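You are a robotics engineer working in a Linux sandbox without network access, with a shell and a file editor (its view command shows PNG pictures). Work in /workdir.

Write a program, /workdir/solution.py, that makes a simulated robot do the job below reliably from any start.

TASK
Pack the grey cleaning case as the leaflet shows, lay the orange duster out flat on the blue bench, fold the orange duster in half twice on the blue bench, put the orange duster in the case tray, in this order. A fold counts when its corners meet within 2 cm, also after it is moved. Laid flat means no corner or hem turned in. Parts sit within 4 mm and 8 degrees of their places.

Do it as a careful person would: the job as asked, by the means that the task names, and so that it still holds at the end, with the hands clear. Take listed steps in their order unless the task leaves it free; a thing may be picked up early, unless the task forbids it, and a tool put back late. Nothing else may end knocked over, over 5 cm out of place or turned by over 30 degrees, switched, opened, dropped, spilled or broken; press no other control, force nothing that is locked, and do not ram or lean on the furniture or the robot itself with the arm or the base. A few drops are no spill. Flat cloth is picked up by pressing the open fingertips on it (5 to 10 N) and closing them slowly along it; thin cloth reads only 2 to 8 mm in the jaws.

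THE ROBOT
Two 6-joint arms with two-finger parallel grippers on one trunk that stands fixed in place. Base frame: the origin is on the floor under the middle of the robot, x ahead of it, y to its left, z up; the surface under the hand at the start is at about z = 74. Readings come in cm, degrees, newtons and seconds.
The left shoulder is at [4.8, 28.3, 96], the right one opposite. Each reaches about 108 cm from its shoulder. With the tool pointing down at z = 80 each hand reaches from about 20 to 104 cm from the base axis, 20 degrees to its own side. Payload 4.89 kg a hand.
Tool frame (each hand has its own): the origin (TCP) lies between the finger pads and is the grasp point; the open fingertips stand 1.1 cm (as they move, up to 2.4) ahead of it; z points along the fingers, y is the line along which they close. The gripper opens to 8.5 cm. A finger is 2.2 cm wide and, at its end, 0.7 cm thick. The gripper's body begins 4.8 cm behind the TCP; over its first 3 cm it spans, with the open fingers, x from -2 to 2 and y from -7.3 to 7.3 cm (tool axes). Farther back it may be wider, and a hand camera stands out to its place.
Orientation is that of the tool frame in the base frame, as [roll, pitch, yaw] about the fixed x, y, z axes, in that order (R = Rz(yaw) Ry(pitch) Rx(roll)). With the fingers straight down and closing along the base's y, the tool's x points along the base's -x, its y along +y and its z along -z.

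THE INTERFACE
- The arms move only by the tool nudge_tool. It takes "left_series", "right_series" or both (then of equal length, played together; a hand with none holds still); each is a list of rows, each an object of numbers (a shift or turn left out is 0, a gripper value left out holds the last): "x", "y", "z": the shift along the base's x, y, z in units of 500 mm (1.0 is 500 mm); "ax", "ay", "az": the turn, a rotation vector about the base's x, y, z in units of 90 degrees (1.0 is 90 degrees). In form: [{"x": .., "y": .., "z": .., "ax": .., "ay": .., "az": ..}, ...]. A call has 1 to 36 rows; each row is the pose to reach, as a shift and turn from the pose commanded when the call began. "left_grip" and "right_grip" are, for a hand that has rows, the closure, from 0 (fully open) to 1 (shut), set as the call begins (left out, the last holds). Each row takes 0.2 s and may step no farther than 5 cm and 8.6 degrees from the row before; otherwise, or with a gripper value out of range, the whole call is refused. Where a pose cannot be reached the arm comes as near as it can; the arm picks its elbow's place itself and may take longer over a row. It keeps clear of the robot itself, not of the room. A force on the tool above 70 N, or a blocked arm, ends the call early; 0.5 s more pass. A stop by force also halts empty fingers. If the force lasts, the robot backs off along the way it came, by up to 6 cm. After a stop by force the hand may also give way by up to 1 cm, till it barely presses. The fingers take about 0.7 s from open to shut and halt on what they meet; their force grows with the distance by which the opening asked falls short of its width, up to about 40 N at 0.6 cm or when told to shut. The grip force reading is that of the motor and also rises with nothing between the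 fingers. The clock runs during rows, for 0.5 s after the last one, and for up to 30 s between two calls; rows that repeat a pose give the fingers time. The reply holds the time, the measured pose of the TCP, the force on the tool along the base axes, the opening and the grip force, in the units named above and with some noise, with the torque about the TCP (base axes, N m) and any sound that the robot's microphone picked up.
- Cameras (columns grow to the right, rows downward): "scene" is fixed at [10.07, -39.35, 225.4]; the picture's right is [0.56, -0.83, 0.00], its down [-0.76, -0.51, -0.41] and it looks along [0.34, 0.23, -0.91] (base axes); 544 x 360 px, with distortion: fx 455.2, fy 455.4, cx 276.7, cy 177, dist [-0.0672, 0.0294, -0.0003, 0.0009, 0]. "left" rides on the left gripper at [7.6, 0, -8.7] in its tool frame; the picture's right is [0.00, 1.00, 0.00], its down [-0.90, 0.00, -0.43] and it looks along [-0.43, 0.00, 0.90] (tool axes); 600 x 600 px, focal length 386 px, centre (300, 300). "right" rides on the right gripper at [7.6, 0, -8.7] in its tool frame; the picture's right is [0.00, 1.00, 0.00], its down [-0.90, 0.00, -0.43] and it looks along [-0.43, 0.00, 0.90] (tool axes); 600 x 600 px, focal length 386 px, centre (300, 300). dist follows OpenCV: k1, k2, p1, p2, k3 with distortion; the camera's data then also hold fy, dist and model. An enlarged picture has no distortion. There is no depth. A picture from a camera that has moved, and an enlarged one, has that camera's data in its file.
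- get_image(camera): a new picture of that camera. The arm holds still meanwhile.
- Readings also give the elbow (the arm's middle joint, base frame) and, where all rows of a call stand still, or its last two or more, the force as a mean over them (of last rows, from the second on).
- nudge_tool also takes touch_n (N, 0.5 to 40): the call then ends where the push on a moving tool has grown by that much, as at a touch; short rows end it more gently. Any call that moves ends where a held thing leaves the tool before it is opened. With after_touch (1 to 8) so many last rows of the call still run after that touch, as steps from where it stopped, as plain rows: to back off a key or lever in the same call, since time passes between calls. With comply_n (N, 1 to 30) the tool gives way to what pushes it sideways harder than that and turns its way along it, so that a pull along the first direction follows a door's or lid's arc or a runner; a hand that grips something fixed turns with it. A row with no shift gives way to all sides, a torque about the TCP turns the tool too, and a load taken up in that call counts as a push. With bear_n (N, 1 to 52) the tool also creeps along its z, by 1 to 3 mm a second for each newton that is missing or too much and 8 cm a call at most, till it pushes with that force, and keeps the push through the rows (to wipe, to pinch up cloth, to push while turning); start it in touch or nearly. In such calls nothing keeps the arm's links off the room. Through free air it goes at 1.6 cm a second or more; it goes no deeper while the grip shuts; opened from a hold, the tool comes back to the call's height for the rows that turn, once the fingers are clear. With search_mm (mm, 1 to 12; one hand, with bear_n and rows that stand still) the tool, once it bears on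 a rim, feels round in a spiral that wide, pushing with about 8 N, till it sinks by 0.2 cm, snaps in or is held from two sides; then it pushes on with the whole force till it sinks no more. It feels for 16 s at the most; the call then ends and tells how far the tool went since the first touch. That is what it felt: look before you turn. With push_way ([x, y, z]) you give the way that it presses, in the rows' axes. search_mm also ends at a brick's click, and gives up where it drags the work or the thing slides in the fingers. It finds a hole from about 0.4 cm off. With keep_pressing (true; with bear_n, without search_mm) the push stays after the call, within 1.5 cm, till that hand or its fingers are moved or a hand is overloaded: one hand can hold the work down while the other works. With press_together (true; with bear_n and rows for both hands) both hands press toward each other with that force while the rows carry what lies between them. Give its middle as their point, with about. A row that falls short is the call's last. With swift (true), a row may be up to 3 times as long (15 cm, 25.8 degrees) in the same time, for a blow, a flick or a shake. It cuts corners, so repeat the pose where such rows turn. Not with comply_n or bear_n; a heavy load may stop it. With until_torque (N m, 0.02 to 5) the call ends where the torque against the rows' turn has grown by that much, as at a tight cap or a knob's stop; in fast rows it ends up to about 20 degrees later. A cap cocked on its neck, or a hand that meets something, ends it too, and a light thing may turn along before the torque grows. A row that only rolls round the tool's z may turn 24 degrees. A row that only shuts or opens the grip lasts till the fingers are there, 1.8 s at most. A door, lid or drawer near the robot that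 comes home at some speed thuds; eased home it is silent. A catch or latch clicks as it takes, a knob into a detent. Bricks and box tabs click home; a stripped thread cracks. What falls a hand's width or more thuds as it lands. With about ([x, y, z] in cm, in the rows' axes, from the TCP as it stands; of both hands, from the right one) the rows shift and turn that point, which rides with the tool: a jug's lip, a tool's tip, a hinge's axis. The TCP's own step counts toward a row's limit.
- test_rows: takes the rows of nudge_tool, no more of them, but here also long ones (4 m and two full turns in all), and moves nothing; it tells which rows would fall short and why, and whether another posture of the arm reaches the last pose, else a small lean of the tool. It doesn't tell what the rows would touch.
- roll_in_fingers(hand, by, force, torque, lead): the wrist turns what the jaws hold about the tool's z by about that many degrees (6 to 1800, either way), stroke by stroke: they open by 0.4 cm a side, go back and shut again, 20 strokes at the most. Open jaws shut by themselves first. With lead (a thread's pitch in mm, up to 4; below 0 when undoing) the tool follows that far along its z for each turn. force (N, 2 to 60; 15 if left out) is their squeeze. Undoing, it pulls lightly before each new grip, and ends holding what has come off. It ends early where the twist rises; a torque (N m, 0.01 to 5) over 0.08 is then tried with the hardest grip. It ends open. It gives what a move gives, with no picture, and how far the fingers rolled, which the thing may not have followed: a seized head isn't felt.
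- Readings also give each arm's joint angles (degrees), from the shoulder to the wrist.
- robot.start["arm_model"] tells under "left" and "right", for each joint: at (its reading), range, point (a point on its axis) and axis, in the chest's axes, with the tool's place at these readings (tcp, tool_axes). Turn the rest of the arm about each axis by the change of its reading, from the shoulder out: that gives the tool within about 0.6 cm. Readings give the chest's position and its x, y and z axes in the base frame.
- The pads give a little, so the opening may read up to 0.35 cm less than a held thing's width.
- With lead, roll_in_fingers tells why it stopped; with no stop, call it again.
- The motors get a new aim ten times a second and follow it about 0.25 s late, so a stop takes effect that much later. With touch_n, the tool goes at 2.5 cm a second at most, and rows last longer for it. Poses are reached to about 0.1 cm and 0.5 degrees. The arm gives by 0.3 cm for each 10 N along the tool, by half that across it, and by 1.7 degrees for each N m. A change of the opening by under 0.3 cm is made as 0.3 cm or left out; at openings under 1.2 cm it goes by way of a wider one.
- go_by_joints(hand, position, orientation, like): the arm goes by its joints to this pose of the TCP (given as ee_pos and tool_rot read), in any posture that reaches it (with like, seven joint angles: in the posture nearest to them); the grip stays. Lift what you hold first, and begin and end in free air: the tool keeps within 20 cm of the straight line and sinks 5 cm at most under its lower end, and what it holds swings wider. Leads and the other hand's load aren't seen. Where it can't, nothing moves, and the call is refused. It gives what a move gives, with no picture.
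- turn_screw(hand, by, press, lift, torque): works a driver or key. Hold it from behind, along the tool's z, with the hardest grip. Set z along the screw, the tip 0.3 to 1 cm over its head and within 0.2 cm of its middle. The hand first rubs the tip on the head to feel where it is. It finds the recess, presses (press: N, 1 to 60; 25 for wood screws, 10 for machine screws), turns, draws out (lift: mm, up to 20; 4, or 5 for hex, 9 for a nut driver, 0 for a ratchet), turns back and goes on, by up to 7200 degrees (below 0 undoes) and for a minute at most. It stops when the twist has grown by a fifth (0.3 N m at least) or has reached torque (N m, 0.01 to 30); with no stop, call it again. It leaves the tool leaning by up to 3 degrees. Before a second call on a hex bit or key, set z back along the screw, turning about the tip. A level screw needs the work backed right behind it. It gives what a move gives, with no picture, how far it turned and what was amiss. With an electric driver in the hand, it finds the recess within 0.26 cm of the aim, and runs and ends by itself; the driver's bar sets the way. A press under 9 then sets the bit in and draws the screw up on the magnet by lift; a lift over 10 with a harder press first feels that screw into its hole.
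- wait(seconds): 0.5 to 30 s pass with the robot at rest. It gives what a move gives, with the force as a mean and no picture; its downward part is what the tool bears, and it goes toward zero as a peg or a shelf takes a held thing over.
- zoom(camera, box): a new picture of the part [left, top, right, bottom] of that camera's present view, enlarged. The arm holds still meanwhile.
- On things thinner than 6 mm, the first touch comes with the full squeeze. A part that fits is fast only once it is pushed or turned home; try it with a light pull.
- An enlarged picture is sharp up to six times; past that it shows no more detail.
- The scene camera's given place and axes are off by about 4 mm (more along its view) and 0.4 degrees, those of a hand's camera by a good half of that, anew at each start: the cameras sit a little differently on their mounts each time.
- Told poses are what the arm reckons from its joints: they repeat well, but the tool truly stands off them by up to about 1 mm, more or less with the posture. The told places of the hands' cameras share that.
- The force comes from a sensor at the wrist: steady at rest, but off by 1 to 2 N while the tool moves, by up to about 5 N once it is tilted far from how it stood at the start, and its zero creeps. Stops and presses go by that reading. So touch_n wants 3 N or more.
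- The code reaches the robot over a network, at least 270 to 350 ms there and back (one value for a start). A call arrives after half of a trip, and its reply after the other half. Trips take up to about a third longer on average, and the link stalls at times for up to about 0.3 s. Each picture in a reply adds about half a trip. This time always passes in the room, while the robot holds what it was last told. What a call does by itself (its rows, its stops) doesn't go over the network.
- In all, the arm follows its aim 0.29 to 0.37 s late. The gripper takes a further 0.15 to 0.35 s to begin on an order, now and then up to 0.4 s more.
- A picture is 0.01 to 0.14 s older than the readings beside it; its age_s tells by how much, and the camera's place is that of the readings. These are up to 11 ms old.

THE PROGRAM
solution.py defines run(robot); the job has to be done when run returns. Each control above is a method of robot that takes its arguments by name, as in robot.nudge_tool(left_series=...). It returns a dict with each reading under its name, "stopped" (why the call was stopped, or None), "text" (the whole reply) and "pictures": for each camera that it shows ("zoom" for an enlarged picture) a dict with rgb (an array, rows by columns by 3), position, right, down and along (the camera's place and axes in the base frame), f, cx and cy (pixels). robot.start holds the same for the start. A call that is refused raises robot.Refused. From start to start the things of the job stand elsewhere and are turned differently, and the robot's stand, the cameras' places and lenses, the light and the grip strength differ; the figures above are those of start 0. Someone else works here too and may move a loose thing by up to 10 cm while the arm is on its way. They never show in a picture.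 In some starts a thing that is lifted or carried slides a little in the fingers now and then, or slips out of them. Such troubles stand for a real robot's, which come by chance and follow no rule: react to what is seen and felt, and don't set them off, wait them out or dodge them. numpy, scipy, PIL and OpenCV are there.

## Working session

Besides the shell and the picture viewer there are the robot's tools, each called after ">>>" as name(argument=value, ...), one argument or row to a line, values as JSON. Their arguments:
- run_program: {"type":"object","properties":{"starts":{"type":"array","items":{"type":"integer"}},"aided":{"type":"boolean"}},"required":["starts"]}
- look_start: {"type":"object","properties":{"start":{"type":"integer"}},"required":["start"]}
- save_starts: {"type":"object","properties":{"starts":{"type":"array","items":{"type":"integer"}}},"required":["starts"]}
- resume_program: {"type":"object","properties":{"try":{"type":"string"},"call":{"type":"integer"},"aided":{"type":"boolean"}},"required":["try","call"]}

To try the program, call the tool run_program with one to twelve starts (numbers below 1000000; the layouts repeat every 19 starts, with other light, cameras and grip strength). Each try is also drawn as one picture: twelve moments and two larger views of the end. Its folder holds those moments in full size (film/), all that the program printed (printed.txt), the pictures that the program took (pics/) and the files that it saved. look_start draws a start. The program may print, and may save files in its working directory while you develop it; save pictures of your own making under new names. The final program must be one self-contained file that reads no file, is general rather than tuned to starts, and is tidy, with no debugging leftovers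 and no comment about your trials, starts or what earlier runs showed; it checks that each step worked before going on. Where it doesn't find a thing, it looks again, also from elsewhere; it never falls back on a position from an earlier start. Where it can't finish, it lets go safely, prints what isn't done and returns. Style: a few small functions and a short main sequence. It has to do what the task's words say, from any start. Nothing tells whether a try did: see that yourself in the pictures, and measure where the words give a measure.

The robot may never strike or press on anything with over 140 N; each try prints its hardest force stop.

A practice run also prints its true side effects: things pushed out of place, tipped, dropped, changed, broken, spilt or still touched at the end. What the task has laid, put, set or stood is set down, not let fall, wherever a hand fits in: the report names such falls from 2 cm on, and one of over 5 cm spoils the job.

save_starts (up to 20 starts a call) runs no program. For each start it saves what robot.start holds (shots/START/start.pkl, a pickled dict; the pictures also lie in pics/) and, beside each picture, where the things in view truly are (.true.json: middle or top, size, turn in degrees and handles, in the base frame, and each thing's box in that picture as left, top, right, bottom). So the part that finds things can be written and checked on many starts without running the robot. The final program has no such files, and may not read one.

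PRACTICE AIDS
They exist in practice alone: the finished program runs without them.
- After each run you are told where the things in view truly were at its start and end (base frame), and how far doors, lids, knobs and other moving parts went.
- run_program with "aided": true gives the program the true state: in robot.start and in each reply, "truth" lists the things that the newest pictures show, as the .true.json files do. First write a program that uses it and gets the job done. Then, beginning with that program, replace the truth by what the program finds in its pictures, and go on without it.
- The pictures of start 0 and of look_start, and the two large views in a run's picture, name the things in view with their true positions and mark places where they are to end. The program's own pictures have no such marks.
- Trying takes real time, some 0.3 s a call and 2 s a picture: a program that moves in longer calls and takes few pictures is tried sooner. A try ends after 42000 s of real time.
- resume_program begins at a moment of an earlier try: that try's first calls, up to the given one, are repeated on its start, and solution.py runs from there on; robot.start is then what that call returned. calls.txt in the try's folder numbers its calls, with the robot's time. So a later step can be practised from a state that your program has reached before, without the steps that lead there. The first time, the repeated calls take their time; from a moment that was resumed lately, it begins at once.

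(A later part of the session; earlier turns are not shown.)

```bash
cd /workdir/dev; cat p4_fold.py cyc.py x2.py v.py devlog.py
```

```text
# ---------------------------------------------------------------- folding

OPT = dict(steps=24, past=-0.5, lg=5, side=1.8, gap1=4.0, gap2=4.2, over=2.2, oh=2.1, ttilt=30, tend=16.8, th=1.2, sh=0.75, oh2=2.1, corner=45, band=2.2, inset=4.0)


def side_middles(duster, toward):
    """The middles of the side that faces this way and of the opposite one."""
    middles = (duster.corners + np.roll(duster.corners, -1, axis=0)) / 2
    return np.roll(middles, -np.argmax(middles @ toward), axis=0)[::2]


def fold_once(rig, site, duster):
    """Lift the duster by its middle line and lay its hanging halves back over the bench's edge."""
    pinch(rig, site.case, facing_grips(*side_middles(duster, heading(90)), OPT["side"]))
    hem, edge, hang = Hem(rig), at([site.edge[0], site.case[1] + 40], BENCH_Z), (DUSTER_SIDE - PINCH_GAP) / 2
    hem.carry([at(hem.middle, BENCH_Z + 16)], speed=14)
    hem.draw_taut(0.4)
    hem.carry([edge + [-3, 0, 16], edge + [-3, 0, hang - OPT["over"]]], 90, settle=2)
    log("hang", [rig.gap(h) for h in HANDS], corners_all())
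    arc = [edge + (hang - OPT["over"]) * np.array([np.cos(angle), 0, np.sin(angle)]) for angle in np.radians([80, 55, 35, 18])]
    hem.carry(arc + [edge + [hang + 1.5, 0, 1]], tilts=[10, 22, 33, 40, 40], speed=10, settle=1)
    rig.grip(dict.fromkeys(HANDS, 2.5), rows=2)
    return see_duster(rig, site.case, edge + [9, 0, 0], 38)


def turn_strip(rig, site, duster):
    """Press on the duster and turn it lengthwise, with one end out over the bench's edge."""
    left, right = side_middles(duster, heading(90))
    reach_down(rig, site.case, facing_grips(left, right, 5.5), 2.5)
    press(rig, HANDS, 4)
    hem = Hem(rig)
    end = at([site.edge[0] + norm(left - right) / 2 - OPT["oh"], max(site.case[1] + 36, 0)], hem.middle[2])
    hem.carry([end + [4.5, 0, 0]] * 5 + [end], [*np.linspace(hem.line, 0, 5), 0], speed=8, bear_n=4)
    return see_duster(rig, site.case, end, 38)


def take_overhang(rig, site, grips, inward, advance):
    """Take what overhangs the bench's edge by its faces, lifting it with the lower finger; returns the fingers' tilt.

    Each hand's grip is (a point of the duster's outline, the upright tool's rotation).
    """
    tilt = OPT.get("tilt") or 15 + 0.55 * site.edge[0]
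    closing = np.cos(np.radians(tilt)) * inward + np.sin(np.radians(tilt)) * UP

    def move(steps, gap, **options):
        routes = {hand: [parked(hand, site.case)] * len(steps) for hand in HANDS}
        for hand, (point, upright) in grips.items():
            rotation = tilted(upright, inward, tilt)
            rim = at(point, BENCH_Z) + (site.edge[0] - point[0]) * inward
            middle = rim + gap / 2 * closing - rotation.apply([0, 0, tip_length(gap)])
            routes[hand] = [(middle - back * inward + height * UP, rotation) for back, height in steps]
        if rig.move(routes, **options):
            raise Failed("the hands do not get to the duster's edge")

    low = 1.1 - OPEN * closing[2]
    move([(1, 14), (4, 4), (3.6, 0), (2, low)], OPEN, settle=1)
    def peek(name):
        if OPT.get("peek") == 2:
            for hand in grips: rig.look_at(hand, [at(grips[hand][0], BENCH_Z + 1)], 130)
            log("peek", name, corners_all())

    lift = [(0.6, low), (0.6, -2.2), (0.85, -0.6), (0.4, 0.4)] + [(-0.1, 0.8), (-0.7, 0.9)] * advance
    move(lift, OPEN, speed=4)
    peek("lift")
    for gap in np.linspace(OPEN, 0, 8)[1:]:
        move(lift[-1:], gap, gaps=dict.fromkeys(grips, gap))
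        if 2 < gap < 3: peek("narrow")
    peek("shut")
    log("clamped", [(rig.gap(hand), rig.state[hand + "_gripper_force"]) for hand in grips], corners_all())
    clamp(rig, grips)
    return tilt


def fold_again(rig, site, duster):
    """Take the overhanging end by its corners and lay it on the other end."""
    near, far = corner_pairs(duster)
    inward = unit(np.mean(far - near, axis=0))
    across = np.cross(UP, inward)
    tilt = take_overhang(rig, site, {hand: (corner - OPT["band"] * SIDE[hand] * across, tool(bearing(inward) - 90 * SIDE[hand], 10))
                                     for hand, corner in zip(HANDS, near)}, inward, False)
    hem = Hem(rig)
    start = hem.middle
    end = at(far.mean(axis=0) - (start - near.mean(axis=0)) @ inward * inward, BENCH_Z)
    back = next(back for back in range(40, -1, -5) if all(
        reaches(hand, end + 6 * SIDE[hand] * across - rotation.apply([0, 0, 2.4]), rotation)
        for hand in HANDS for rotation in [tilted(rig.rotation(hand), -inward, tilt + back)]))
    log("back", back, corners_all())
    path = ((0.1, 4, 0.1), (0.3, 9.5, 0.3), (0.5, 12, 0.5), (0.7, 9.5, 0.8), (0.9, 4, 1))
    hem.carry([at(start + share * (end - start), BENCH_Z + height) for share, height, _ in path], tilts=[turned * (tilt + back) for *_, turned in path], speed=12)
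    if OPT.get("peek"):
        for hand in HANDS: rig.look(hand)
    log("above", corners_all())
    hem.carry([end + 0.9 * UP], tilts=tilt + back, speed=6, settle=1)
    log("down", np.round(end, 1), np.round(far, 1).tolist())
    rig.grip(dict.fromkeys(HANDS, 2.0), rows=2)
    return see_duster(rig, site.case, end - 6 * inward, 28)


def press_fold(rig, site, duster):
    near, far = corner_pairs(duster)
    reach_down(rig, site.case, facing_grips(*(near + 1.2 * unit(far[0] - near[0])), 2.0, 10), 0)
    press(rig, HANDS, 8)
    return see_duster(rig, site.case, duster.centre, 28)


def slide_to_edge(rig, site, duster):
    """Press on the folded duster and turn its loose corners out over the bench's edge."""
    out = duster.frame[np.argmax(duster.frame @ heading(OPT["corner"]))] - duster.centre
    change = wrap(180 - bearing(out))
    yaw = closing_along(out, -change / 2)
    reach_down(rig, site.case, {"right": (duster.centre, tool(yaw))}, 7)
    press(rig, ["right"], 4)
    end = np.array([site.edge[0] + norm(out) - OPT["oh2"], *rig.position("right")[1:]])
    rig.go("right", (end + [4, 0, 0], tool(yaw + change)), (end, tool(yaw + change)), speed=8, bear_n=4)
    return see_duster(rig, site.case, end, 30)


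def stow(rig, site, duster):
    """Take the folded duster by its loose corners and lay it along the tray's diagonal."""
    overhang = duster.outline[duster.outline[:, 0] < site.edge[0]]
    if len(overhang) == 0:
        raise Failed("the duster's corners are not over the bench's edge")
    tilt = take_overhang(rig, site, {"right": (overhang.mean(axis=0), tool(90))}, heading(0), True)
    start, way, upright = fingertips(rig, "right"), heading(site.case[2] + 135), tool(site.case[2] + 45)
    end = in_case(site.case, [TRAY_MIDDLE - 5.8, 7, TRAY_FLOOR])
    route = [(start + [4, 0, 10], tilted(tool(90), heading(0), tilt / 2)), (start + [11, 0, 23], tool(90)),
             *((end - back * way + height * UP, upright) for back, height in ((10, 23), (20.5, 23), (20.5, 19)))]
    carry_cloth(rig, {"right": route}, speed=14, settle=2)
    if OPT.get("peek"): rig.look("right"); log("hang", rig.gap("right"), corners_all())
    steps = ((17, 16, 12), (11, 12.5, 21), (5.5, 6.5, 30), (2.5, 2, 30), (0, 1.2, 30))
    carry_cloth(rig, {"right": [(end - back * way + height * UP, tilted(upright, -way, lean)) for back, height, lean in steps]}, speed=10, settle=1)
    rig.grip({"right": 2.0}, rows=2)
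    return see_duster(rig, site.case, in_case(site.case, [TRAY_MIDDLE, 0, TRAY_FLOOR]), 28)

def record(rig, stage, duster, cycle):
    if stage != "flat": rig.look_at("right", duster.corners, 20)
    t = truth("orange duster"); c = np.array(t["own_corners"])
    pairs = [(i, j) for i in range(4) for j in range(i) if norm(c[i] - c[j]) < 9]
    row = dict(cycle=cycle, stage=stage, call=_LOG["n"], opt=dict(OPT), corners=c.tolist(), top=t["top_z"], sides=sides(duster).round(1).tolist(), area=round(duster.area),
               seen=duster.corners[:, :2].round(2).tolist(), miss=round(max([float(norm(c[i] - c[j])) for i, j in pairs] + [0]), 1), pairs=len(pairs))
    with open("cycles.jsonl", "a") as f: f.write(_json.dumps(row) + "\n")
    log("REC", cycle, stage, row["miss"], row["pairs"], corners_all())

STAGES = (("one", fold_once), ("turned", turn_strip), ("two", fold_again), ("pressed", press_fold), ("slid", slide_to_edge), ("tray", stow))

def cycles(rig, site, spot, variants):
    for cycle, variant in enumerate(variants):
        OPT.update(variant)
        duster = lay_flat(rig, site, spot)
        record(rig, "flat", duster, cycle)
        try:
            for name, step in STAGES:
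                duster = step(rig, site, duster)
                record(rig, name, duster, cycle)
        except Failed as failure:
            log("FAILED:", failure)
            put_cloth_down(rig, site)
        spot = duster.centre

def run(robot):
    rig = Rig(Spy(robot))
    try:
        case = pack(rig)
        log("PACKED", case.round(2), rig.mount["right"].round(3).tolist())
        site = find_site(rig, case)
        cycles(rig, site, at(case[:2] + [11, 63], BENCH_Z), V[::1 if int(robot.start["right_ee_pos"][0] * 100) % 2 else -1])
    except Failed as failure:
        print("not done:", failure)
V = [dict(inset=4.0, band=1.5), dict(inset=6.2, band=2.6)]

# ---- development only
import time as _time, json as _json
np.set_printoptions(suppress=True, linewidth=200)
_LOG = {"robot": None, "clock": 0, "truth": {}, "t0": _time.time(), "n": 0, "file": None}
def log(*a):
    if _LOG["file"] is None: _LOG["file"] = open("log.txt", "w")
    print(f"[{_LOG['clock']:.0f}s #{_LOG['n']} r{_time.time()-_LOG['t0']:.0f}]", *a, file=_LOG["file"], flush=True)
def truth(name): return _LOG["truth"].get(name)
class Spy:
    def __init__(s, robot):
        s._r = robot; s.start = robot.start; s.Refused = robot.Refused; s._note(robot.start)
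    def _note(s, r):
        _LOG["clock"] = r.get("clock", _LOG["clock"])
        for t in r.get("truth", []): _LOG["truth"][t["name"]] = t
        if r.get("truth"):
            with open("truth.jsonl", "a") as f: f.write(_json.dumps([_LOG["n"], r["truth"]]) + "\n")
        if r.get("stopped") and "as much as was asked" not in r["stopped"]: log("STOP", r["stopped"].split(";")[0][:200])
        if "text" in r and _LOG["n"]:
            with open("texts.txt", "a") as f: f.write(f"#{_LOG['n']} " + r["text"] + "\n")
        return r
    def __getattr__(s, name):
        f = getattr(s._r, name)
        def call(**kw):
            _LOG["n"] += 1
            return s._note(f(**kw))
        return call

def cloth_truth():
    t = truth("orange duster")
    if t:
        c = np.array(t["own_corners"])
        log("  true", c.tolist(), "open", t["lies_open"], "top", t["top_z"], "sides", np.round(norm(c - np.roll(c, 1, 0)), 1), np.round(norm(c[:2] - c[2:]), 1))
        return c

def resumed(robot, mount=None):
    spy = Spy(robot)
    start = dict(robot.start)
    start["pictures"] = {h: spy.get_image(camera=h)["pictures"][h] for h in HANDS}
    spy.start = start
    rig = Rig(spy)
    if mount is not None: rig.mount["right"] = np.array(mount)
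    return rig

def fold_truth(way):
    """true corner mismatches as (along way, across, up)"""
    t = truth("orange duster")
    if not t: return
    c = np.array(t["own_corners"]); R = np.array([way, np.cross(UP, way), UP])
    pairs = [(i, j) for i in range(4) for j in range(i) if norm(c[i] - c[j]) < 8]
    log("  MISS", [(np.round(R @ (c[i] - c[j]) * np.sign(c[i][2] - c[j][2] + 1e-6), 1).tolist(), round(float(norm(c[i] - c[j])), 1)) for i, j in pairs], "top", t["top_z"])

def brief_truth():
    t = truth("orange duster")
    return t and ("open", t["lies_open"], "z", [round(c[2] - 74, 1) for c in t["own_corners"]], round(t["top_z"] - 74, 1))

def corner_span():
    t = truth("orange duster")
    if not t: return
    c = np.array(t["own_corners"]); c = c[np.argsort(-c[:, 2])]
    return round(float(norm(c[0] - c[1])), 1)

def corners_from(point):
    t = truth("orange duster")
    return t and [np.round(c - point, 1).tolist() for c in np.array(t["own_corners"]) if norm(c - point) < 14]

def corners_all():
    t = truth("orange duster")
    return t and np.round(np.array(t["own_corners"]) - [0, 0, 74], 1).tolist()
```

>>> run_program(
  starts=[9,0,1,17,18,3,12,5,11,6,8,2],
  aided=true,
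)

```text
start 9: the program ran to its end; ended at 1256 s after 475 calls; force stops 0; side effects: none; picture: runs/071_start9/film.png
truly, at the start (base frame, cm): contact cleaner can middle [37.2, 42.9, 80.2], turned -151.0 degrees; swab tube middle [47.3, 30.1, 78.4], turned 97.0 degrees; polish jar middle [48.7, -7.9, 76.7], turned -124.0 degrees; dusting brush middle [36.9, 19.3, 74.8], turned -76.0 degrees; spirit bottle middle [40.2, 3.6, 78.1], turned 159.0 degrees; dial oil vial middle [36.3, -4.8, 77.9], turned -75.0 degrees; orange duster middle [63.4, 23.4, 75.8], its own corners [[58.1, 24.2, 74.1], [58.5, 13.0, 74.3], [62.9, 25.0, 76.2], [71.5, 34.2, 74.2]], 26% lying open; blue bench top [64.8, -8.5, 74.0], turned -90.0 degrees; case tray top [44.7, -39.0, 74.4], turned -90.0 degrees; grey cleaning case middle [48.3, -39.0, 75.8], turned -90.0 degrees; leaflet middle [79.0, -42.1, 87.3], turned -78.0 degrees
truly, at the end (base frame, cm): contact cleaner can middle [58.6, -29.3, 80.8], turned -147.0 degrees; swab tube middle [58.6, -33.9, 79.0], turned 67.0 degrees; polish jar middle [58.7, -38.3, 77.4], turned -123.0 degrees; dusting brush middle [58.5, -42.2, 80.7], turned -90.0 degrees; spirit bottle middle [58.6, -45.8, 78.7], turned 159.0 degrees; dial oil vial middle [58.6, -49.5, 78.5], turned -78.0 degrees; orange duster middle [53.4, 11.2, 74.5], its own corners [[53.6, 23.7, 74.1], [44.7, 25.4, 75.5], [40.0, -1.7, 75.1], [59.0, -3.2, 75.2]], 68% lying open; blue bench top [64.8, -8.5, 74.0], turned -90.0 degrees; case tray top [44.7, -39.0, 74.4], turned -90.0 degrees; grey cleaning case middle [48.3, -39.0, 75.8], turned -90.0 degrees; leaflet middle [79.0, -42.1, 87.3], turned -78.0 degrees
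not done: the duster does not lie flat

start 0: the program ran to its end; ended at 828 s after 318 calls; force stops 0; side effects: none; picture: runs/071_start0/film.png
truly, at the start (base frame, cm): contact cleaner can middle [36.7, 38.3, 80.2], turned 99.0 degrees; swab tube middle [36.3, 12.9, 78.4], turned 127.0 degrees; polish jar middle [40.7, -2.4, 76.7], turned -133.0 degrees; dusting brush middle [48.4, 22.5, 74.8], turned -128.0 degrees; spirit bottle middle [43.9, 13.0, 78.1], turned -72.0 degrees; dial oil vial middle [49.8, -7.9, 77.9], turned -105.0 degrees; orange duster middle [60.5, 20.9, 75.8], its own corners [[56.3, 20.9, 74.1], [57.4, 9.4, 74.7], [54.6, 17.8, 76.2], [69.0, 28.7, 74.1]], 22% lying open; blue bench top [69.8, -13.5, 74.0], turned -90.0 degrees; case tray top [49.7, -44.0, 74.4], turned -90.0 degrees; grey cleaning case middle [53.3, -44.0, 75.8], turned -90.0 degrees; leaflet middle [87.8, -42.9, 87.3], turned -101.0 degrees
truly, at the end (base frame, cm): contact cleaner can middle [68.1, -49.7, 80.8], turned -157.0 degrees; swab tube middle [67.9, -54.2, 79.0], turned 167.0 degrees; polish jar middle [67.9, -58.5, 77.4], turned -135.0 degrees; dusting brush middle [67.8, -62.5, 80.7], turned 89.0 degrees; spirit bottle middle [50.0, -22.9, 78.1], turned -56.0 degrees; dial oil vial middle [49.8, -7.9, 77.9], turned -105.0 degrees; orange duster middle [60.5, 20.9, 75.8], its own corners [[56.3, 20.9, 74.1], [57.4, 9.4, 74.7], [54.6, 17.8, 76.2], [69.0, 28.7, 74.1]], 22% lying open; blue bench top [69.8, -13.5, 74.0], turned -90.0 degrees; case tray top [53.9, -58.9, 74.4], turned -91.0 degrees; grey cleaning case middle [57.5, -59.0, 75.8], turned -91.0 degrees; leaflet middle [87.8, -42.9, 87.3], turned -101.0 degrees
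not done: the spirit bottle is not packed

start 1: the program ran to its end; ended at 1127 s after 430 calls; force stops 0; side effects: none; picture: runs/071_start1/film.png
truly, at the start (base frame, cm): contact cleaner can middle [49.5, 24.0, 80.2], turned -93.0 degrees; swab tube middle [60.4, 14.9, 78.4], turned -42.0 degrees; polish jar middle [41.0, 25.6, 76.7], turned 8.0 degrees; dusting brush middle [50.6, 35.9, 74.8], turned -91.0 degrees; spirit bottle middle [42.7, 39.6, 78.1], turned -165.0 degrees; dial oil vial middle [40.6, 17.8, 77.9], turned -119.0 degrees; orange duster middle [66.6, 31.3, 76.0], its own corners [[61.9, 30.1, 74.1], [69.9, 23.9, 74.1], [62.1, 25.6, 79.4], [71.8, 44.1, 74.3]], 24% lying open; blue bench top [69.8, 1.5, 74.0], turned -90.0 degrees; case tray top [49.7, -29.0, 74.4], turned -90.0 degrees; grey cleaning case middle [53.3, -29.0, 75.8], turned -90.0 degrees; leaflet middle [86.7, -23.3, 87.3], turned -72.0 degrees
truly, at the end (base frame, cm): contact cleaner can middle [63.5, -19.4, 80.8], turned -124.0 degrees; swab tube middle [63.3, -24.0, 79.0], turned -41.0 degrees; polish jar middle [63.4, -28.3, 77.4], turned 8.0 degrees; dusting brush middle [63.3, -32.3, 80.7], turned -91.0 degrees; spirit bottle middle [63.3, -36.0, 78.7], turned -32.0 degrees; dial oil vial middle [63.1, -39.6, 78.5], turned -121.0 degrees; orange duster middle [56.5, 13.7, 74.9], its own corners [[56.3, 26.9, 75.3], [53.8, 7.5, 74.3], [49.0, 12.5, 74.8], [62.1, 26.7, 74.6]], 34% lying open; blue bench top [69.8, 1.5, 74.0], turned -90.0 degrees; case tray top [49.4, -28.9, 74.4], turned -91.0 degrees; grey cleaning case middle [53.0, -28.9, 75.8], turned -91.0 degrees; leaflet middle [86.7, -23.3, 87.3], turned -72.0 degrees
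not done: the duster does not lie flat

start 17: the program ran to its end; ended at 1062 s after 420 calls; force stops 0; side effects: ck cloth is still touched; picture: runs/071_start17/film.png
truly, at the start (base frame, cm): contact cleaner can middle [51.4, 42.6, 80.2], turned 162.0 degrees; swab tube middle [37.9, 1.3, 78.4], turned -147.0 degrees; polish jar middle [46.6, 19.4, 76.7], turned -84.0 degrees; dusting brush middle [54.4, 27.5, 74.8], turned -80.0 degrees; spirit bottle middle [44.6, 4.9, 78.1], turned 101.0 degrees; dial oil vial middle [54.9, 9.5, 77.9], turned -126.0 degrees; orange duster middle [67.5, 29.3, 76.2], its own corners [[62.0, 29.3, 74.1], [65.4, 18.4, 74.7], [67.1, 25.5, 83.3], [72.6, 41.9, 74.4]], 25% lying open; blue bench top [69.8, -3.5, 74.0], turned -90.0 degrees; case tray top [49.7, -34.0, 74.4], turned -90.0 degrees; grey cleaning case middle [53.3, -34.0, 75.8], turned -90.0 degrees; leaflet middle [89.5, -29.0, 87.3], turned -79.0 degrees
truly, at the end (base frame, cm): dial oil vial middle [63.6, -44.5, 78.5], turned -125.0 degrees; orange duster middle [54.6, 14.1, 74.3], its own corners [[45.4, -0.4, 74.1], [68.5, -0.4, 74.4], [68.8, 28.8, 74.8], [46.7, 26.8, 74.1]], 86% lying open; blue bench top [69.8, -3.5, 74.0], turned -90.0 degrees; grey cleaning case middle [53.3, -34.0, 75.8], turned -90.0 degrees; leaflet middle [89.5, -29.0, 87.3], turned -79.0 degrees
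not done: the duster does not lie flat

start 18: the program ran to its end; ended at 1582 s after 586 calls; force stops 0; side effects: none; picture: runs/071_start18/film.png
truly, at the start (base frame, cm): contact cleaner can middle [43.2, 17.2, 80.2], turned 118.0 degrees; swab tube middle [55.5, -3.7, 78.4], turned 75.0 degrees; polish jar middle [41.9, 35.9, 76.7], turned -101.0 degrees; dusting brush middle [50.9, 19.4, 74.8], turned -103.0 degrees; spirit bottle middle [57.9, 43.1, 78.1], turned -32.0 degrees; dial oil vial middle [37.3, 9.4, 77.9], turned -91.0 degrees; orange duster middle [63.3, 24.7, 75.8], its own corners [[58.3, 23.8, 74.1], [63.0, 14.6, 74.1], [57.4, 20.9, 77.7], [69.8, 35.4, 74.2]], 22% lying open; blue bench top [69.8, -8.5, 74.0], turned -90.0 degrees; case tray top [49.7, -39.0, 74.4], turned -90.0 degrees; grey cleaning case middle [53.3, -39.0, 75.8], turned -90.0 degrees; leaflet middle [84.7, -38.5, 87.3], turned -87.0 degrees
truly, at the end (base frame, cm): contact cleaner can middle [63.6, -29.4, 80.8], turned 177.0 degrees; orange duster middle [55.7, 9.5, 74.4], its own corners [[42.2, -5.4, 74.1], [41.5, 24.0, 74.1], [69.2, 23.2, 74.6], [67.9, -2.7, 74.7]], 88% lying open; blue bench top [69.8, -8.5, 74.0], turned -90.0 degrees; case tray top [49.7, -39.0, 74.4], turned -90.0 degrees; grey cleaning case middle [53.3, -39.0, 75.8], turned -90.0 degrees; leaflet middle [84.7, -38.5, 87.3], turned -87.0 degrees
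not done: the duster does not lie flat

start 3: the program ran to its end; ended at 1227 s after 459 calls; force stops 0; side effects: none; picture: runs/071_start3/film.png
truly, at the start (base frame, cm): contact cleaner can middle [49.1, 33.6, 80.2], turned -89.0 degrees; swab tube middle [44.9, 0.9, 78.4], turned 133.0 degrees; polish jar middle [57.0, 7.4, 76.7], turned 74.0 degrees; dusting brush middle [56.8, 24.8, 74.8], turned -117.0 degrees; spirit bottle middle [50.3, 40.6, 78.1], turned 8.0 degrees; dial oil vial middle [51.6, 16.1, 77.9], turned -91.0 degrees; orange duster middle [69.6, 23.5, 76.1], its own corners [[65.3, 21.3, 74.1], [71.4, 15.5, 74.1], [63.8, 23.5, 74.7], [72.0, 34.8, 74.1]], 23% lying open; blue bench top [74.8, -3.5, 74.0], turned -90.0 degrees; case tray top [54.7, -34.0, 74.4], turned -90.0 degrees; grey cleaning case middle [58.3, -34.0, 75.8], turned -90.0 degrees; leaflet middle [87.1, -39.0, 87.3], turned -87.0 degrees
truly, at the end (base frame, cm): polish jar middle [68.7, -33.4, 77.4], turned 74.0 degrees; dusting brush middle [68.7, -37.4, 80.7], turned -90.0 degrees; spirit bottle middle [68.5, -40.9, 78.7], turned 10.0 degrees; dial oil vial middle [68.6, -44.6, 78.5], turned -91.0 degrees; orange duster middle [51.2, 11.9, 75.1], its own corners [[52.7, 2.0, 74.3], [61.0, 15.1, 75.5], [51.5, 27.7, 74.1], [48.9, 0.8, 75.1]], 31% lying open; blue bench top [74.8, -3.5, 74.0], turned -90.0 degrees; case tray top [54.7, -34.0, 74.4], turned -90.0 degrees; grey cleaning case middle [58.3, -34.0, 75.8], turned -90.0 degrees
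not done: the duster does not lie flat

start 12: the program ran to its end; ended at 1091 s after 410 calls; force stops 0; side effects: ck cloth is still touched; picture: runs/071_start12/film.png
truly, at the start (base frame, cm): contact cleaner can middle [47.6, 28.6, 80.2], turned -111.0 degrees; swab tube middle [51.7, -6.5, 78.4], turned -96.0 degrees; polish jar middle [45.8, 35.6, 76.7], turned -15.0 degrees; dusting brush middle [54.3, 17.9, 74.8], turned -72.0 degrees; spirit bottle middle [45.6, 21.8, 78.1], turned -71.0 degrees; dial oil vial middle [47.2, -2.9, 77.9], turned -64.0 degrees; orange duster middle [66.0, 17.6, 76.0], its own corners [[61.3, 14.6, 74.1], [70.3, 9.9, 74.1], [62.1, 13.2, 79.9], [66.9, 32.0, 74.2]], 22% lying open; blue bench top [74.8, -8.5, 74.0], turned -90.0 degrees; case tray top [54.7, -39.0, 74.4], turned -90.0 degrees; grey cleaning case middle [58.3, -39.0, 75.8], turned -90.0 degrees
truly, at the end (base frame, cm): contact cleaner can middle [68.6, -29.4, 80.8], turned -125.0 degrees; swab tube middle [68.7, -33.9, 79.0], turned -97.0 degrees; polish jar middle [68.7, -38.2, 77.4], turned 105.0 degrees; dusting brush middle [68.6, -42.2, 80.7], turned -90.0 degrees; spirit bottle middle [68.6, -45.9, 78.7], turned -71.0 degrees; dial oil vial middle [68.6, -49.5, 78.5], turned -63.0 degrees; orange duster middle [58.4, 9.3, 74.2], its own corners [[73.3, -5.5, 74.7], [73.0, 23.8, 74.4], [43.8, 24.2, 74.5], [46.1, -2.7, 75.2]], 100% lying open; blue bench top [74.8, -8.5, 74.0], turned -90.0 degrees; case tray top [54.7, -39.0, 74.4], turned -90.0 degrees; grey cleaning case middle [58.3, -39.0, 75.8], turned -90.0 degrees
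not done: the duster does not lie flat

start 5: the program ran to its end; ended at 1523 s after 586 calls; force stops 0; side effects: none; picture: runs/071_start5/film.png
truly, at the start (base frame, cm): contact cleaner can middle [65.4, 51.2, 80.2], turned 158.0 degrees; swab tube middle [65.3, 19.1, 78.4], turned 90.0 degrees; polish jar middle [48.8, 25.1, 76.7], turned 86.0 degrees; dusting brush middle [54.9, 38.2, 74.8], turned -110.0 degrees; spirit bottle middle [63.1, 9.5, 78.1], turned -180.0 degrees; dial oil vial middle [65.3, 24.9, 77.9], turned -127.0 degrees; orange duster middle [72.8, 34.3, 76.2], its own corners [[67.3, 34.0, 74.1], [72.2, 23.7, 74.1], [67.5, 34.7, 78.0], [78.5, 45.2, 74.1]], 20% lying open; blue bench top [79.8, 1.5, 74.0], turned -90.0 degrees; case tray top [59.7, -29.0, 74.4], turned -90.0 degrees; grey cleaning case middle [63.3, -29.0, 75.8], turned -90.0 degrees; leaflet middle [92.7, -29.9, 87.3], turned -95.0 degrees
truly, at the end (base frame, cm): contact cleaner can middle [73.7, -19.4, 80.8], turned 157.0 degrees; swab tube middle [73.7, -24.0, 79.0], turned 59.0 degrees; polish jar middle [73.7, -28.3, 77.4], turned 83.0 degrees; dusting brush middle [73.7, -32.4, 80.7], turned -90.0 degrees; spirit bottle middle [73.7, -35.9, 78.7], turned -180.0 degrees; dial oil vial middle [73.7, -39.6, 78.5], turned -143.0 degrees; orange duster middle [65.9, 18.3, 74.4], its own corners [[75.9, 3.6, 74.1], [78.6, 30.4, 74.1], [52.1, 33.2, 74.4], [52.0, 3.7, 74.1]], 87% lying open; blue bench top [79.8, 1.5, 74.0], turned -90.0 degrees; case tray top [59.7, -29.0, 74.4], turned -90.0 degrees; grey cleaning case middle [63.3, -29.0, 75.8], turned -90.0 degrees; leaflet middle [92.7, -29.9, 87.3], turned -95.0 degrees
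not done: the duster does not lie flat

start 11: the program ran to its end; ended at 2000 s after 752 calls; force stops 0; side effects: none; picture: runs/071_start11/film.png
truly, at the start (base frame, cm): contact cleaner can middle [53.3, 28.5, 80.2], turned 115.0 degrees; swab tube middle [57.6, -3.9, 78.4], turned -156.0 degrees; polish jar middle [53.9, 8.9, 76.7], turned 18.0 degrees; dusting brush middle [62.6, 19.9, 74.8], turned -67.0 degrees; spirit bottle middle [69.9, 38.0, 78.1], turned 137.0 degrees; dial oil vial middle [56.1, -8.8, 77.9], turned -98.0 degrees; orange duster middle [75.5, 21.9, 76.3], its own corners [[70.4, 20.7, 74.1], [76.4, 11.8, 74.1], [75.9, 14.3, 79.2], [80.3, 35.0, 74.1]], 22% lying open; blue bench top [79.8, -13.5, 74.0], turned -90.0 degrees; case tray top [59.7, -44.0, 74.4], turned -90.0 degrees; grey cleaning case middle [63.3, -44.0, 75.8], turned -90.0 degrees; leaflet middle [94.7, -38.6, 87.3], turned -78.0 degrees
truly, at the end (base frame, cm): contact cleaner can middle [73.7, -34.4, 80.8], turned 73.0 degrees; swab tube middle [73.7, -38.9, 79.0], turned -156.0 degrees; polish jar middle [73.7, -43.3, 77.4], turned 14.0 degrees; dusting brush middle [73.7, -47.3, 80.7], turned -90.0 degrees; spirit bottle middle [73.7, -50.9, 78.7], turned 138.0 degrees; dial oil vial middle [73.7, -54.5, 78.5], turned -99.0 degrees; orange duster middle [61.2, 7.9, 75.1], its own corners [[63.6, -4.5, 74.3], [62.6, 11.9, 74.3], [59.1, 15.5, 74.6], [66.4, 13.2, 75.2]], 36% lying open; blue bench top [79.8, -13.5, 74.0], turned -90.0 degrees; case tray top [59.7, -44.0, 74.4], turned -90.0 degrees; grey cleaning case middle [63.3, -44.0, 75.8], turned -90.0 degrees
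not done: the duster does not lie flat

start 6: the program ran to its end; ended at 1948 s after 702 calls; force stops 0; side effects: none; picture: runs/071_start6/film.png
truly, at the start (base frame, cm): contact cleaner can middle [70.4, 41.8, 80.2], turned 47.0 degrees; swab tube middle [66.6, 11.9, 78.4], turned 165.0 degrees; polish jar middle [56.5, 39.6, 76.7], turned -58.0 degrees; dusting brush middle [69.3, 27.7, 74.8], turned -85.0 degrees; spirit bottle middle [58.3, 20.2, 78.1], turned -130.0 degrees; dial oil vial middle [63.1, 1.7, 77.9], turned -122.0 degrees; orange duster middle [79.5, 34.2, 76.2], its own corners [[73.8, 33.9, 74.1], [78.8, 23.9, 74.1], [74.2, 30.8, 76.8], [86.4, 45.2, 74.1]], 23% lying open; blue bench top [84.8, -3.5, 74.0], turned -90.0 degrees; case tray top [64.7, -34.0, 74.4], turned -90.0 degrees; grey cleaning case middle [68.3, -34.0, 75.8], turned -90.0 degrees
truly, at the end (base frame, cm): contact cleaner can middle [78.7, -24.4, 80.8], turned 92.0 degrees; swab tube middle [78.6, -28.9, 79.0], turned 165.0 degrees; polish jar middle [78.6, -33.2, 77.4], turned -57.0 degrees; dusting brush middle [78.6, -37.2, 80.7], turned -90.0 degrees; spirit bottle middle [78.6, -40.9, 78.7], turned -131.0 degrees; dial oil vial middle [78.6, -44.5, 78.5], turned -122.0 degrees; orange duster middle [70.1, 9.5, 74.8], its own corners [[67.2, 22.8, 74.1], [66.0, -2.6, 74.4], [57.9, 5.0, 74.1], [67.8, 25.6, 74.1]], 46% lying open; blue bench top [84.8, -3.5, 74.0], turned -90.0 degrees; case tray top [64.7, -34.0, 74.4], turned -90.0 degrees; grey cleaning case middle [68.3, -34.0, 75.8], turned -90.0 degrees
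not done: the duster does not lie flat

start 8: the program ran to its end; ended at 1582 s after 603 calls; force stops 0; side effects: ck cloth is still touched; picture: runs/071_start8/film.png
truly, at the start (base frame, cm): contact cleaner can middle [57.0, 30.1, 80.2], turned 4.0 degrees; swab tube middle [57.6, 1.8, 78.4], turned -130.0 degrees; polish jar middle [56.9, 40.9, 76.7], turned 18.0 degrees; dusting brush middle [65.6, 30.0, 74.8], turned -78.0 degrees; spirit bottle middle [71.0, 39.5, 78.1], turned 9.0 degrees; dial oil vial middle [58.2, -4.0, 77.9], turned -83.0 degrees; orange duster middle [79.9, 22.9, 75.6], its own corners [[75.7, 23.4, 74.1], [78.6, 13.8, 74.1], [72.0, 23.4, 74.1], [89.0, 33.4, 74.1]], 23% lying open; blue bench top [84.8, -8.5, 74.0], turned -90.0 degrees; case tray top [64.7, -39.0, 74.4], turned -90.0 degrees
truly, at the end (base frame, cm): contact cleaner can middle [78.6, -29.3, 80.8], turned 139.0 degrees; swab tube middle [78.7, -34.0, 79.0], turned -129.0 degrees; polish jar middle [78.6, -38.3, 77.4], turned 18.0 degrees; dusting brush middle [78.6, -42.2, 80.7], turned -90.0 degrees; spirit bottle middle [78.7, -45.8, 78.7], turned 11.0 degrees; dial oil vial middle [78.6, -49.6, 78.5], turned -82.0 degrees; orange duster middle [69.7, 8.1, 74.3], its own corners [[61.3, 23.9, 74.5], [82.1, 17.2, 74.1], [82.4, -7.8, 74.6], [57.2, -0.1, 75.8]], 85% lying open; blue bench top [84.8, -8.5, 74.0], turned -90.0 degrees; case tray top [64.7, -39.0, 74.4], turned -90.0 degrees; leaflet middle [97.4, -34.2, 87.3], turned -89.0 degrees; grey cleaning case middle [68.3, -39.0, 75.8], turned -90.0 degrees
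not done: the duster does not lie flat

start 2: the program ran to its end; ended at 1089 s after 436 calls; force stops 0; side effects: ck cloth is still touched; picture: runs/071_start2/film.png
truly, at the start (base frame, cm): contact cleaner can middle [41.8, 33.7, 80.2], turned -60.0 degrees; swab tube middle [52.1, 53.0, 78.4], turned 15.0 degrees; polish jar middle [61.9, 11.4, 76.7], turned 29.0 degrees; dusting brush middle [47.6, 27.3, 74.8], turned -87.0 degrees; spirit bottle middle [54.4, 41.4, 78.1], turned -16.0 degrees; dial oil vial middle [40.9, 16.1, 77.9], turned -107.0 degrees; orange duster middle [67.4, 33.2, 76.5], its own corners [[62.6, 30.2, 74.1], [68.0, 20.8, 74.1], [62.4, 31.6, 79.4], [72.1, 44.1, 74.1]], 20% lying open; blue bench top [69.8, 1.5, 74.0], turned -90.0 degrees; case tray top [49.7, -29.0, 74.4], turned -90.0 degrees; grey cleaning case middle [53.3, -29.0, 75.8], turned -90.0 degrees; leaflet middle [85.0, -32.8, 87.3], turned -89.0 degrees
truly, at the end (base frame, cm): contact cleaner can middle [63.7, -19.3, 80.8], turned -105.0 degrees; swab tube middle [63.6, -23.9, 79.0], turned 14.0 degrees; polish jar middle [63.6, -28.3, 77.4], turned 30.0 degrees; dusting brush middle [63.5, -32.4, 80.7], turned -90.0 degrees; spirit bottle middle [63.7, -35.9, 78.7], turned -15.0 degrees; dial oil vial middle [63.7, -39.5, 78.5], turned -106.0 degrees; orange duster middle [53.6, 17.3, 74.1], its own corners [[39.1, 8.1, 74.1], [66.7, 4.9, 74.1], [68.2, 31.8, 74.1], [38.8, 31.4, 74.2]], 91% lying open; blue bench top [69.8, 1.5, 74.0], turned -90.0 degrees; grey cleaning case middle [53.3, -29.0, 75.8], turned -90.0 degrees; leaflet middle [85.0, -32.8, 87.3], turned -89.0 degrees
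not done: the duster does not lie flat
```

```bash
cd /workdir/runs; for d in 071_*; do echo "== $d"; grep -E "REC|FAILED|STOP|PACKED" $d/log.txt | cut -c1-200; done
```

```text
== 071_start0
[210s #80 r189] FAILED: the dusting brush did not go into its socket 3.17 0.89
[222s #87 r203] FAILED: the dusting brush is not where it was thought to be 8.47 8.52
[250s #99 r228] STOP stopped in row 22 (right hand): the arm was blocked (forearm on something outside)
[346s #130 r318] STOP stopped in row 29 (right hand): the arm was blocked
[346s #130 r318] FAILED: the spirit bottle did not get where it was carried 8.47 3.24
[381s #144 r345] STOP stopped in row 14 (right hand): the held thing left the tool
[381s #144 r345] FAILED: the spirit bottle did not get where it was carried 8.47 1.56
[461s #173 r405] STOP stopped in row 21 (right hand): the arm was blocked (forearm on something outside)
[499s #186 r439] STOP stopped in row 23 (right hand): the arm was blocked (forearm on something outside)
[499s #186 r439] FAILED: the spirit bottle did not get where it was carried 5.04 3.24
[536s #200 r468] STOP stopped in row 21 (right hand): the arm was blocked (forearm on something outside)
[536s #200 r468] FAILED: the spirit bottle did not get where it was carried 8.52 3.19
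[571s #214 r495] STOP stopped in row 21 (right hand): the arm was blocked (forearm on something outside)
[571s #214 r495] FAILED: the spirit bottle did not get where it was carried 8.52 3.19
[614s #233 r529] STOP stopped in row 21 (right hand): the arm was blocked (forearm on something outside)
[614s #233 r529] FAILED: the spirit bottle did not get where it was carried 8.52 3.19
[656s #250 r563] STOP stopped in row 21 (right hand): the arm was blocked (forearm on something outside)
[656s #250 r563] FAILED: the spirit bottle did not get where it was carried 8.52 3.19
[698s #267 r597] STOP stopped in row 21 (right hand): the arm was blocked (forearm on something outside)
[698s #267 r597] FAILED: the spirit bottle did not get where it was carried 8.52 3.19
[743s #286 r631] STOP stopped in row 21 (right hand): the arm was blocked (forearm on something outside)
[743s #286 r631] FAILED: the spirit bottle did not get where it was carried 8.52 3.19
[779s #300 r659] STOP stopped in row 21 (right hand): the arm was blocked (forearm on something outside)
[779s #300 r659] FAILED: the spirit bottle did not get where it was carried 8.52 3.19
[818s #314 r688] STOP stopped in row 21 (right hand): the arm was blocked (forearm on something outside)
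[818s #314 r688] FAILED: the spirit bottle did not get where it was carried 8.52 3.19
== 071_start1
[291s #117 r264] PACKED [ 53.24 -28.87  -1.14] [-0.044, 0.131, 0.272, -0.017, -0.007, -0.023]
== 071_start11
[159s #68 r142] STOP stopped in row 6 (left hand): the held thing left the tool
[159s #68 r142] FAILED: the dusting brush did not get where it was carried 0.0 8.47
[327s #138 r280] PACKED [ 63.5  -43.91  -0.39] [0.118, 0.04, -0.04, -0.367, 0.142, 0.141]
[488s #194 r908] FAILED: the hands do not get to the duster
[598s #242 r1359] FAILED: the fingers did not pick up the duster
[940s #371 r2485] REC 0 flat 0 0 [[52.3, 23.9, 0.1], [50.2, -4.8, 0.1], [78.9, -7.9, 1.2], [80.8, 21.0, 1.7]]
[982s #387 r2619] REC 0 one 1.0 2 [[45.9, 11.2, 0.1], [45.7, -17.7, 0.2], [45.8, -18.7, 0.1], [45.7, 10.8, 0.1]]
[1012s #397 r2684] REC 0 turned 1.0 2 [[72.6, 7.3, 0.1], [43.7, 7.3, -0.1], [42.8, 7.2, -0.5], [72.3, 7.5, 0.1]]
[1052s #414 r2804] REC 0 two 1.8 6 [[73.8, 7.1, 0.2], [73.3, 7.0, 1.4], [73.8, 6.7, 1.8], [73.5, 7.3, 0.1]]
[1072s #422 r2853] REC 0 pressed 1.9 6 [[73.8, 7.1, 0.2], [73.3, 7.0, 1.4], [73.8, 6.7, 1.8], [73.5, 7.4, 0.1]]
[1090s #429 r2923] REC 0 slid 2.5 6 [[43.2, -0.5, 0.4], [43.7, -0.8, 1.5], [43.7, -0.3, 2.0], [43.5, -1.0, -0.4]]
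[1133s #445 r3074] REC 0 tray 2.2 6 [[52.1, -34.2, 1.0], [52.5, -34.9, 2.0], [52.9, -34.6, 2.5], [52.0, -34.7, 0.5]]
[1958s #739 r5498] FAILED: the duster slipped out of the fingers
== 071_start12
[288s #118 r255] PACKED [ 58.31 -38.86  -0.01] [0.01, 0.147, -0.592, -0.047, -0.188, 0.274]
== 071_start17
[299s #128 r261] PACKED [ 53.33 -33.95  -0.06] [-0.096, -0.139, -0.221, 0.165, 0.06, 0.139]
[412s #167 r644] FAILED: the hands do not get to the duster
[425s #179 r654] STOP stopped in row 2 (left hand): the arm was blocked (arm near the other arm)
[425s #179 r654] FAILED: the hands do not get to the duster
[436s #189 r662] FAILED: the hands do not get to the duster
== 071_start18
[336s #134 r304] PACKED [ 53.38 -38.97   0.05] [-0.004, -0.174, -0.011, -0.005, 0.061, 0.298]
[498s #194 r758] REC 0 flat 0 0 [[39.1, 24.4, 0.9], [40.7, -4.8, 0.1], [69.9, -3.2, 0.4], [68.3, 26.1, 0.2]]
[542s #210 r966] REC 0 one 0.8 2 [[35.8, 15.7, 0.9], [35.7, -13.6, 0.2], [36.0, -14.0, 0.1], [35.8, 15.5, 0.1]]
[573s #220 r1045] REC 0 turned 0.8 2 [[62.5, 7.4, 0.9], [33.1, 7.5, -0.1], [33.0, 7.1, -0.8], [62.3, 7.4, 0.1]]
[620s #239 r1280] REC 0 two 1.3 6 [[62.9, 7.5, 0.3], [63.7, 7.2, 0.4], [63.7, 6.9, 0.8], [62.7, 7.4, 0.1]]
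[641s #248 r1367] REC 0 pressed 1.3 6 [[62.5, 7.3, 0.3], [63.3, 7.0, 0.4], [63.3, 6.7, 0.8], [62.3, 7.2, 0.1]]
[663s #256 r1434] REC 0 slid 1.4 6 [[33.7, -0.7, 0.3], [33.4, 0.0, 0.4], [33.6, 0.3, 0.8], [34.0, -0.8, 0.1]]
[708s #272 r1621] REC 0 tray 1.3 6 [[41.8, -30.9, 0.9], [41.9, -30.0, 1.0], [42.1, -30.1, 1.3], [41.9, -31.2, 0.6]]
== 071_start2
[184s #80 r166] FAILED: the left hand missed the dusting brush 0.0 8.51
[352s #150 r302] PACKED [ 53.37 -29.01  -0.03] [-0.081, -0.042, 0.118, 0.098, 0.148, 0.245]
== 071_start3
[200s #81 r177] STOP stopped in row 3 (right hand): it sank and bears again, or is held from two sides
[313s #130 r268] PACKED [ 58.34 -34.06  -0.17] [0.089, -0.016, -0.173, 0.232, 0.162, 0.078]
== 071_start5
[339s #141 r290] PACKED [ 63.52 -28.98  -0.57] [0.066, 0.05, 0.13, 0.001, 0.211, -0.225]
[510s #205 r831] REC 0 flat 0 0 [[48.7, 32.9, 0.1], [49.3, 3.5, 0.7], [78.7, 3.6, 0.2], [78.2, 32.8, 0.1]]
[544s #219 r957] REC 0 one 1.2 2 [[45.9, 26.5, 0.2], [46.0, -2.9, 1.1], [45.9, -3.5, 0.1], [45.9, 26.0, 0.1]]
[563s #224 r1012] STOP stopped in row 4 (right hand): the arm was blocked
[565s #226 r1022] STOP stopped in row 1 (left hand): the arm was blocked (forearm on the other arm)
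[572s #230 r1031] REC 0 turned 1.1 2 [[72.7, 14.8, 0.2], [43.2, 14.1, 0.8], [42.7, 14.1, -0.2], [72.2, 14.8, 0.1]]
[616s #249 r1220] REC 0 two 1.1 6 [[73.5, 15.1, 0.2], [73.8, 14.5, 0.3], [73.9, 14.6, 0.6], [73.0, 15.0, 0.1]]
[634s #256 r1271] REC 0 pressed 1.1 6 [[73.5, 15.1, 0.2], [73.8, 14.5, 0.3], [73.8, 14.6, 0.7], [73.0, 15.1, 0.1]]
[655s #264 r1349] REC 0 slid 1.0 6 [[43.3, 6.8, 0.2], [43.5, 7.4, 0.3], [43.4, 7.3, 0.6], [43.7, 6.5, 0.0]]
[698s #280 r1522] REC 0 tray 1.0 6 [[52.1, -19.7, 0.6], [52.5, -19.6, 0.8], [52.4, -19.7, 1.4], [52.2, -20.2, 0.5]]
== 071_start6
[358s #147 r310] PACKED [ 68.39 -33.85  -0.17] [-0.026, 0.002, 0.082, -0.11, 0.234, 0.236]
[839s #316 r2031] REC 0 flat 0 0 [[54.1, 27.8, 0.8], [54.0, -1.6, 0.5], [83.1, -1.9, 1.0], [83.5, 27.6, 0.2]]
[886s #332 r2206] REC 0 one 0.9 2 [[50.9, 21.4, 0.9], [50.7, -8.1, 0.5], [50.6, -8.8, 0.1], [50.6, 21.1, 0.1]]
[917s #342 r2281] REC 0 turned 1.5 2 [[77.3, 9.5, 0.9], [47.8, 8.6, 0.5], [47.4, 8.6, -0.9], [77.0, 9.9, 0.1]]
[959s #359 r2434] REC 0 two 1.8 6 [[78.1, 9.8, 0.4], [78.5, 9.0, 0.5], [78.6, 9.2, 1.5], [77.9, 10.0, 0.1]]
[977s #366 r2473] REC 0 pressed 1.6 6 [[78.1, 9.8, 0.4], [78.6, 9.0, 0.5], [78.5, 9.2, 1.4], [77.9, 10.0, 0.1]]
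[999s #374 r2531] REC 0 slid 1.7 6 [[48.4, 2.5, 0.5], [48.7, 3.5, 0.5], [48.6, 3.3, 1.4], [48.4, 2.3, 0.0]]
[1044s #390 r2672] REC 0 tray 1.5 6 [[57.1, -25.1, 1.2], [57.7, -24.8, 1.3], [57.8, -25.1, 2.0], [57.0, -25.4, 0.8]]
[1418s #515 r3729] FAILED: the duster slipped out of the fingers
[1940s #699 r5345] FAILED: the fingers did not pick up the duster
== 071_start8
[340s #145 r297] PACKED [ 68.42 -38.85  -0.22] [0.237, -0.146, -0.496, 0.181, 0.323, -0.233]
[544s #224 r989] REC 0 flat 0 0 [[55.8, 23.7, 0.4], [54.9, -5.4, 1.2], [83.6, -7.2, 0.9], [85.3, 22.3, 0.1]]
[586s #240 r1156] REC 0 one 1.8 2 [[50.7, 16.0, 0.6], [51.4, -13.3, 1.7], [50.8, -13.8, 0.1], [50.6, 15.8, 0.3]]
[613s #249 r1249] REC 0 turned 1.8 2 [[77.4, 7.5, 0.6], [48.1, 7.1, 1.1], [47.9, 7.3, -0.7], [77.3, 7.6, 0.3]]
[657s #268 r1434] REC 0 two 3.3 6 [[77.8, 7.8, 0.4], [78.3, 4.6, 0.4], [78.3, 7.5, 1.1], [77.6, 7.8, 0.2]]
[676s #276 r1485] REC 0 pressed 3.2 6 [[77.7, 7.7, 0.4], [78.2, 4.6, 0.4], [78.1, 7.4, 1.2], [77.6, 7.7, 0.2]]
[696s #284 r1549] REC 0 slid 3.2 6 [[48.7, -0.5, 0.4], [50.6, 2.0, 0.4], [48.7, -0.1, 1.1], [48.7, -0.6, 0.2]]
[739s #300 r1714] REC 0 tray 3.2 6 [[57.2, -30.1, 1.4], [60.2, -29.7, 0.7], [57.5, -29.9, 2.4], [57.1, -30.3, 0.8]]
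== 071_start9
[294s #121 r251] STOP stopped in row 13 (right hand): the held thing left the tool
[294s #121 r251] FAILED: the dial oil vial did not get where it was carried 8.51 0.0
[333s #138 r281] PACKED [ 48.28 -38.88   0.14] [0.262, 0.3, -0.322, -0.082, 0.108, 0.05]
[941s #367 r2641] FAILED: the fingers did not pick up the duster
```

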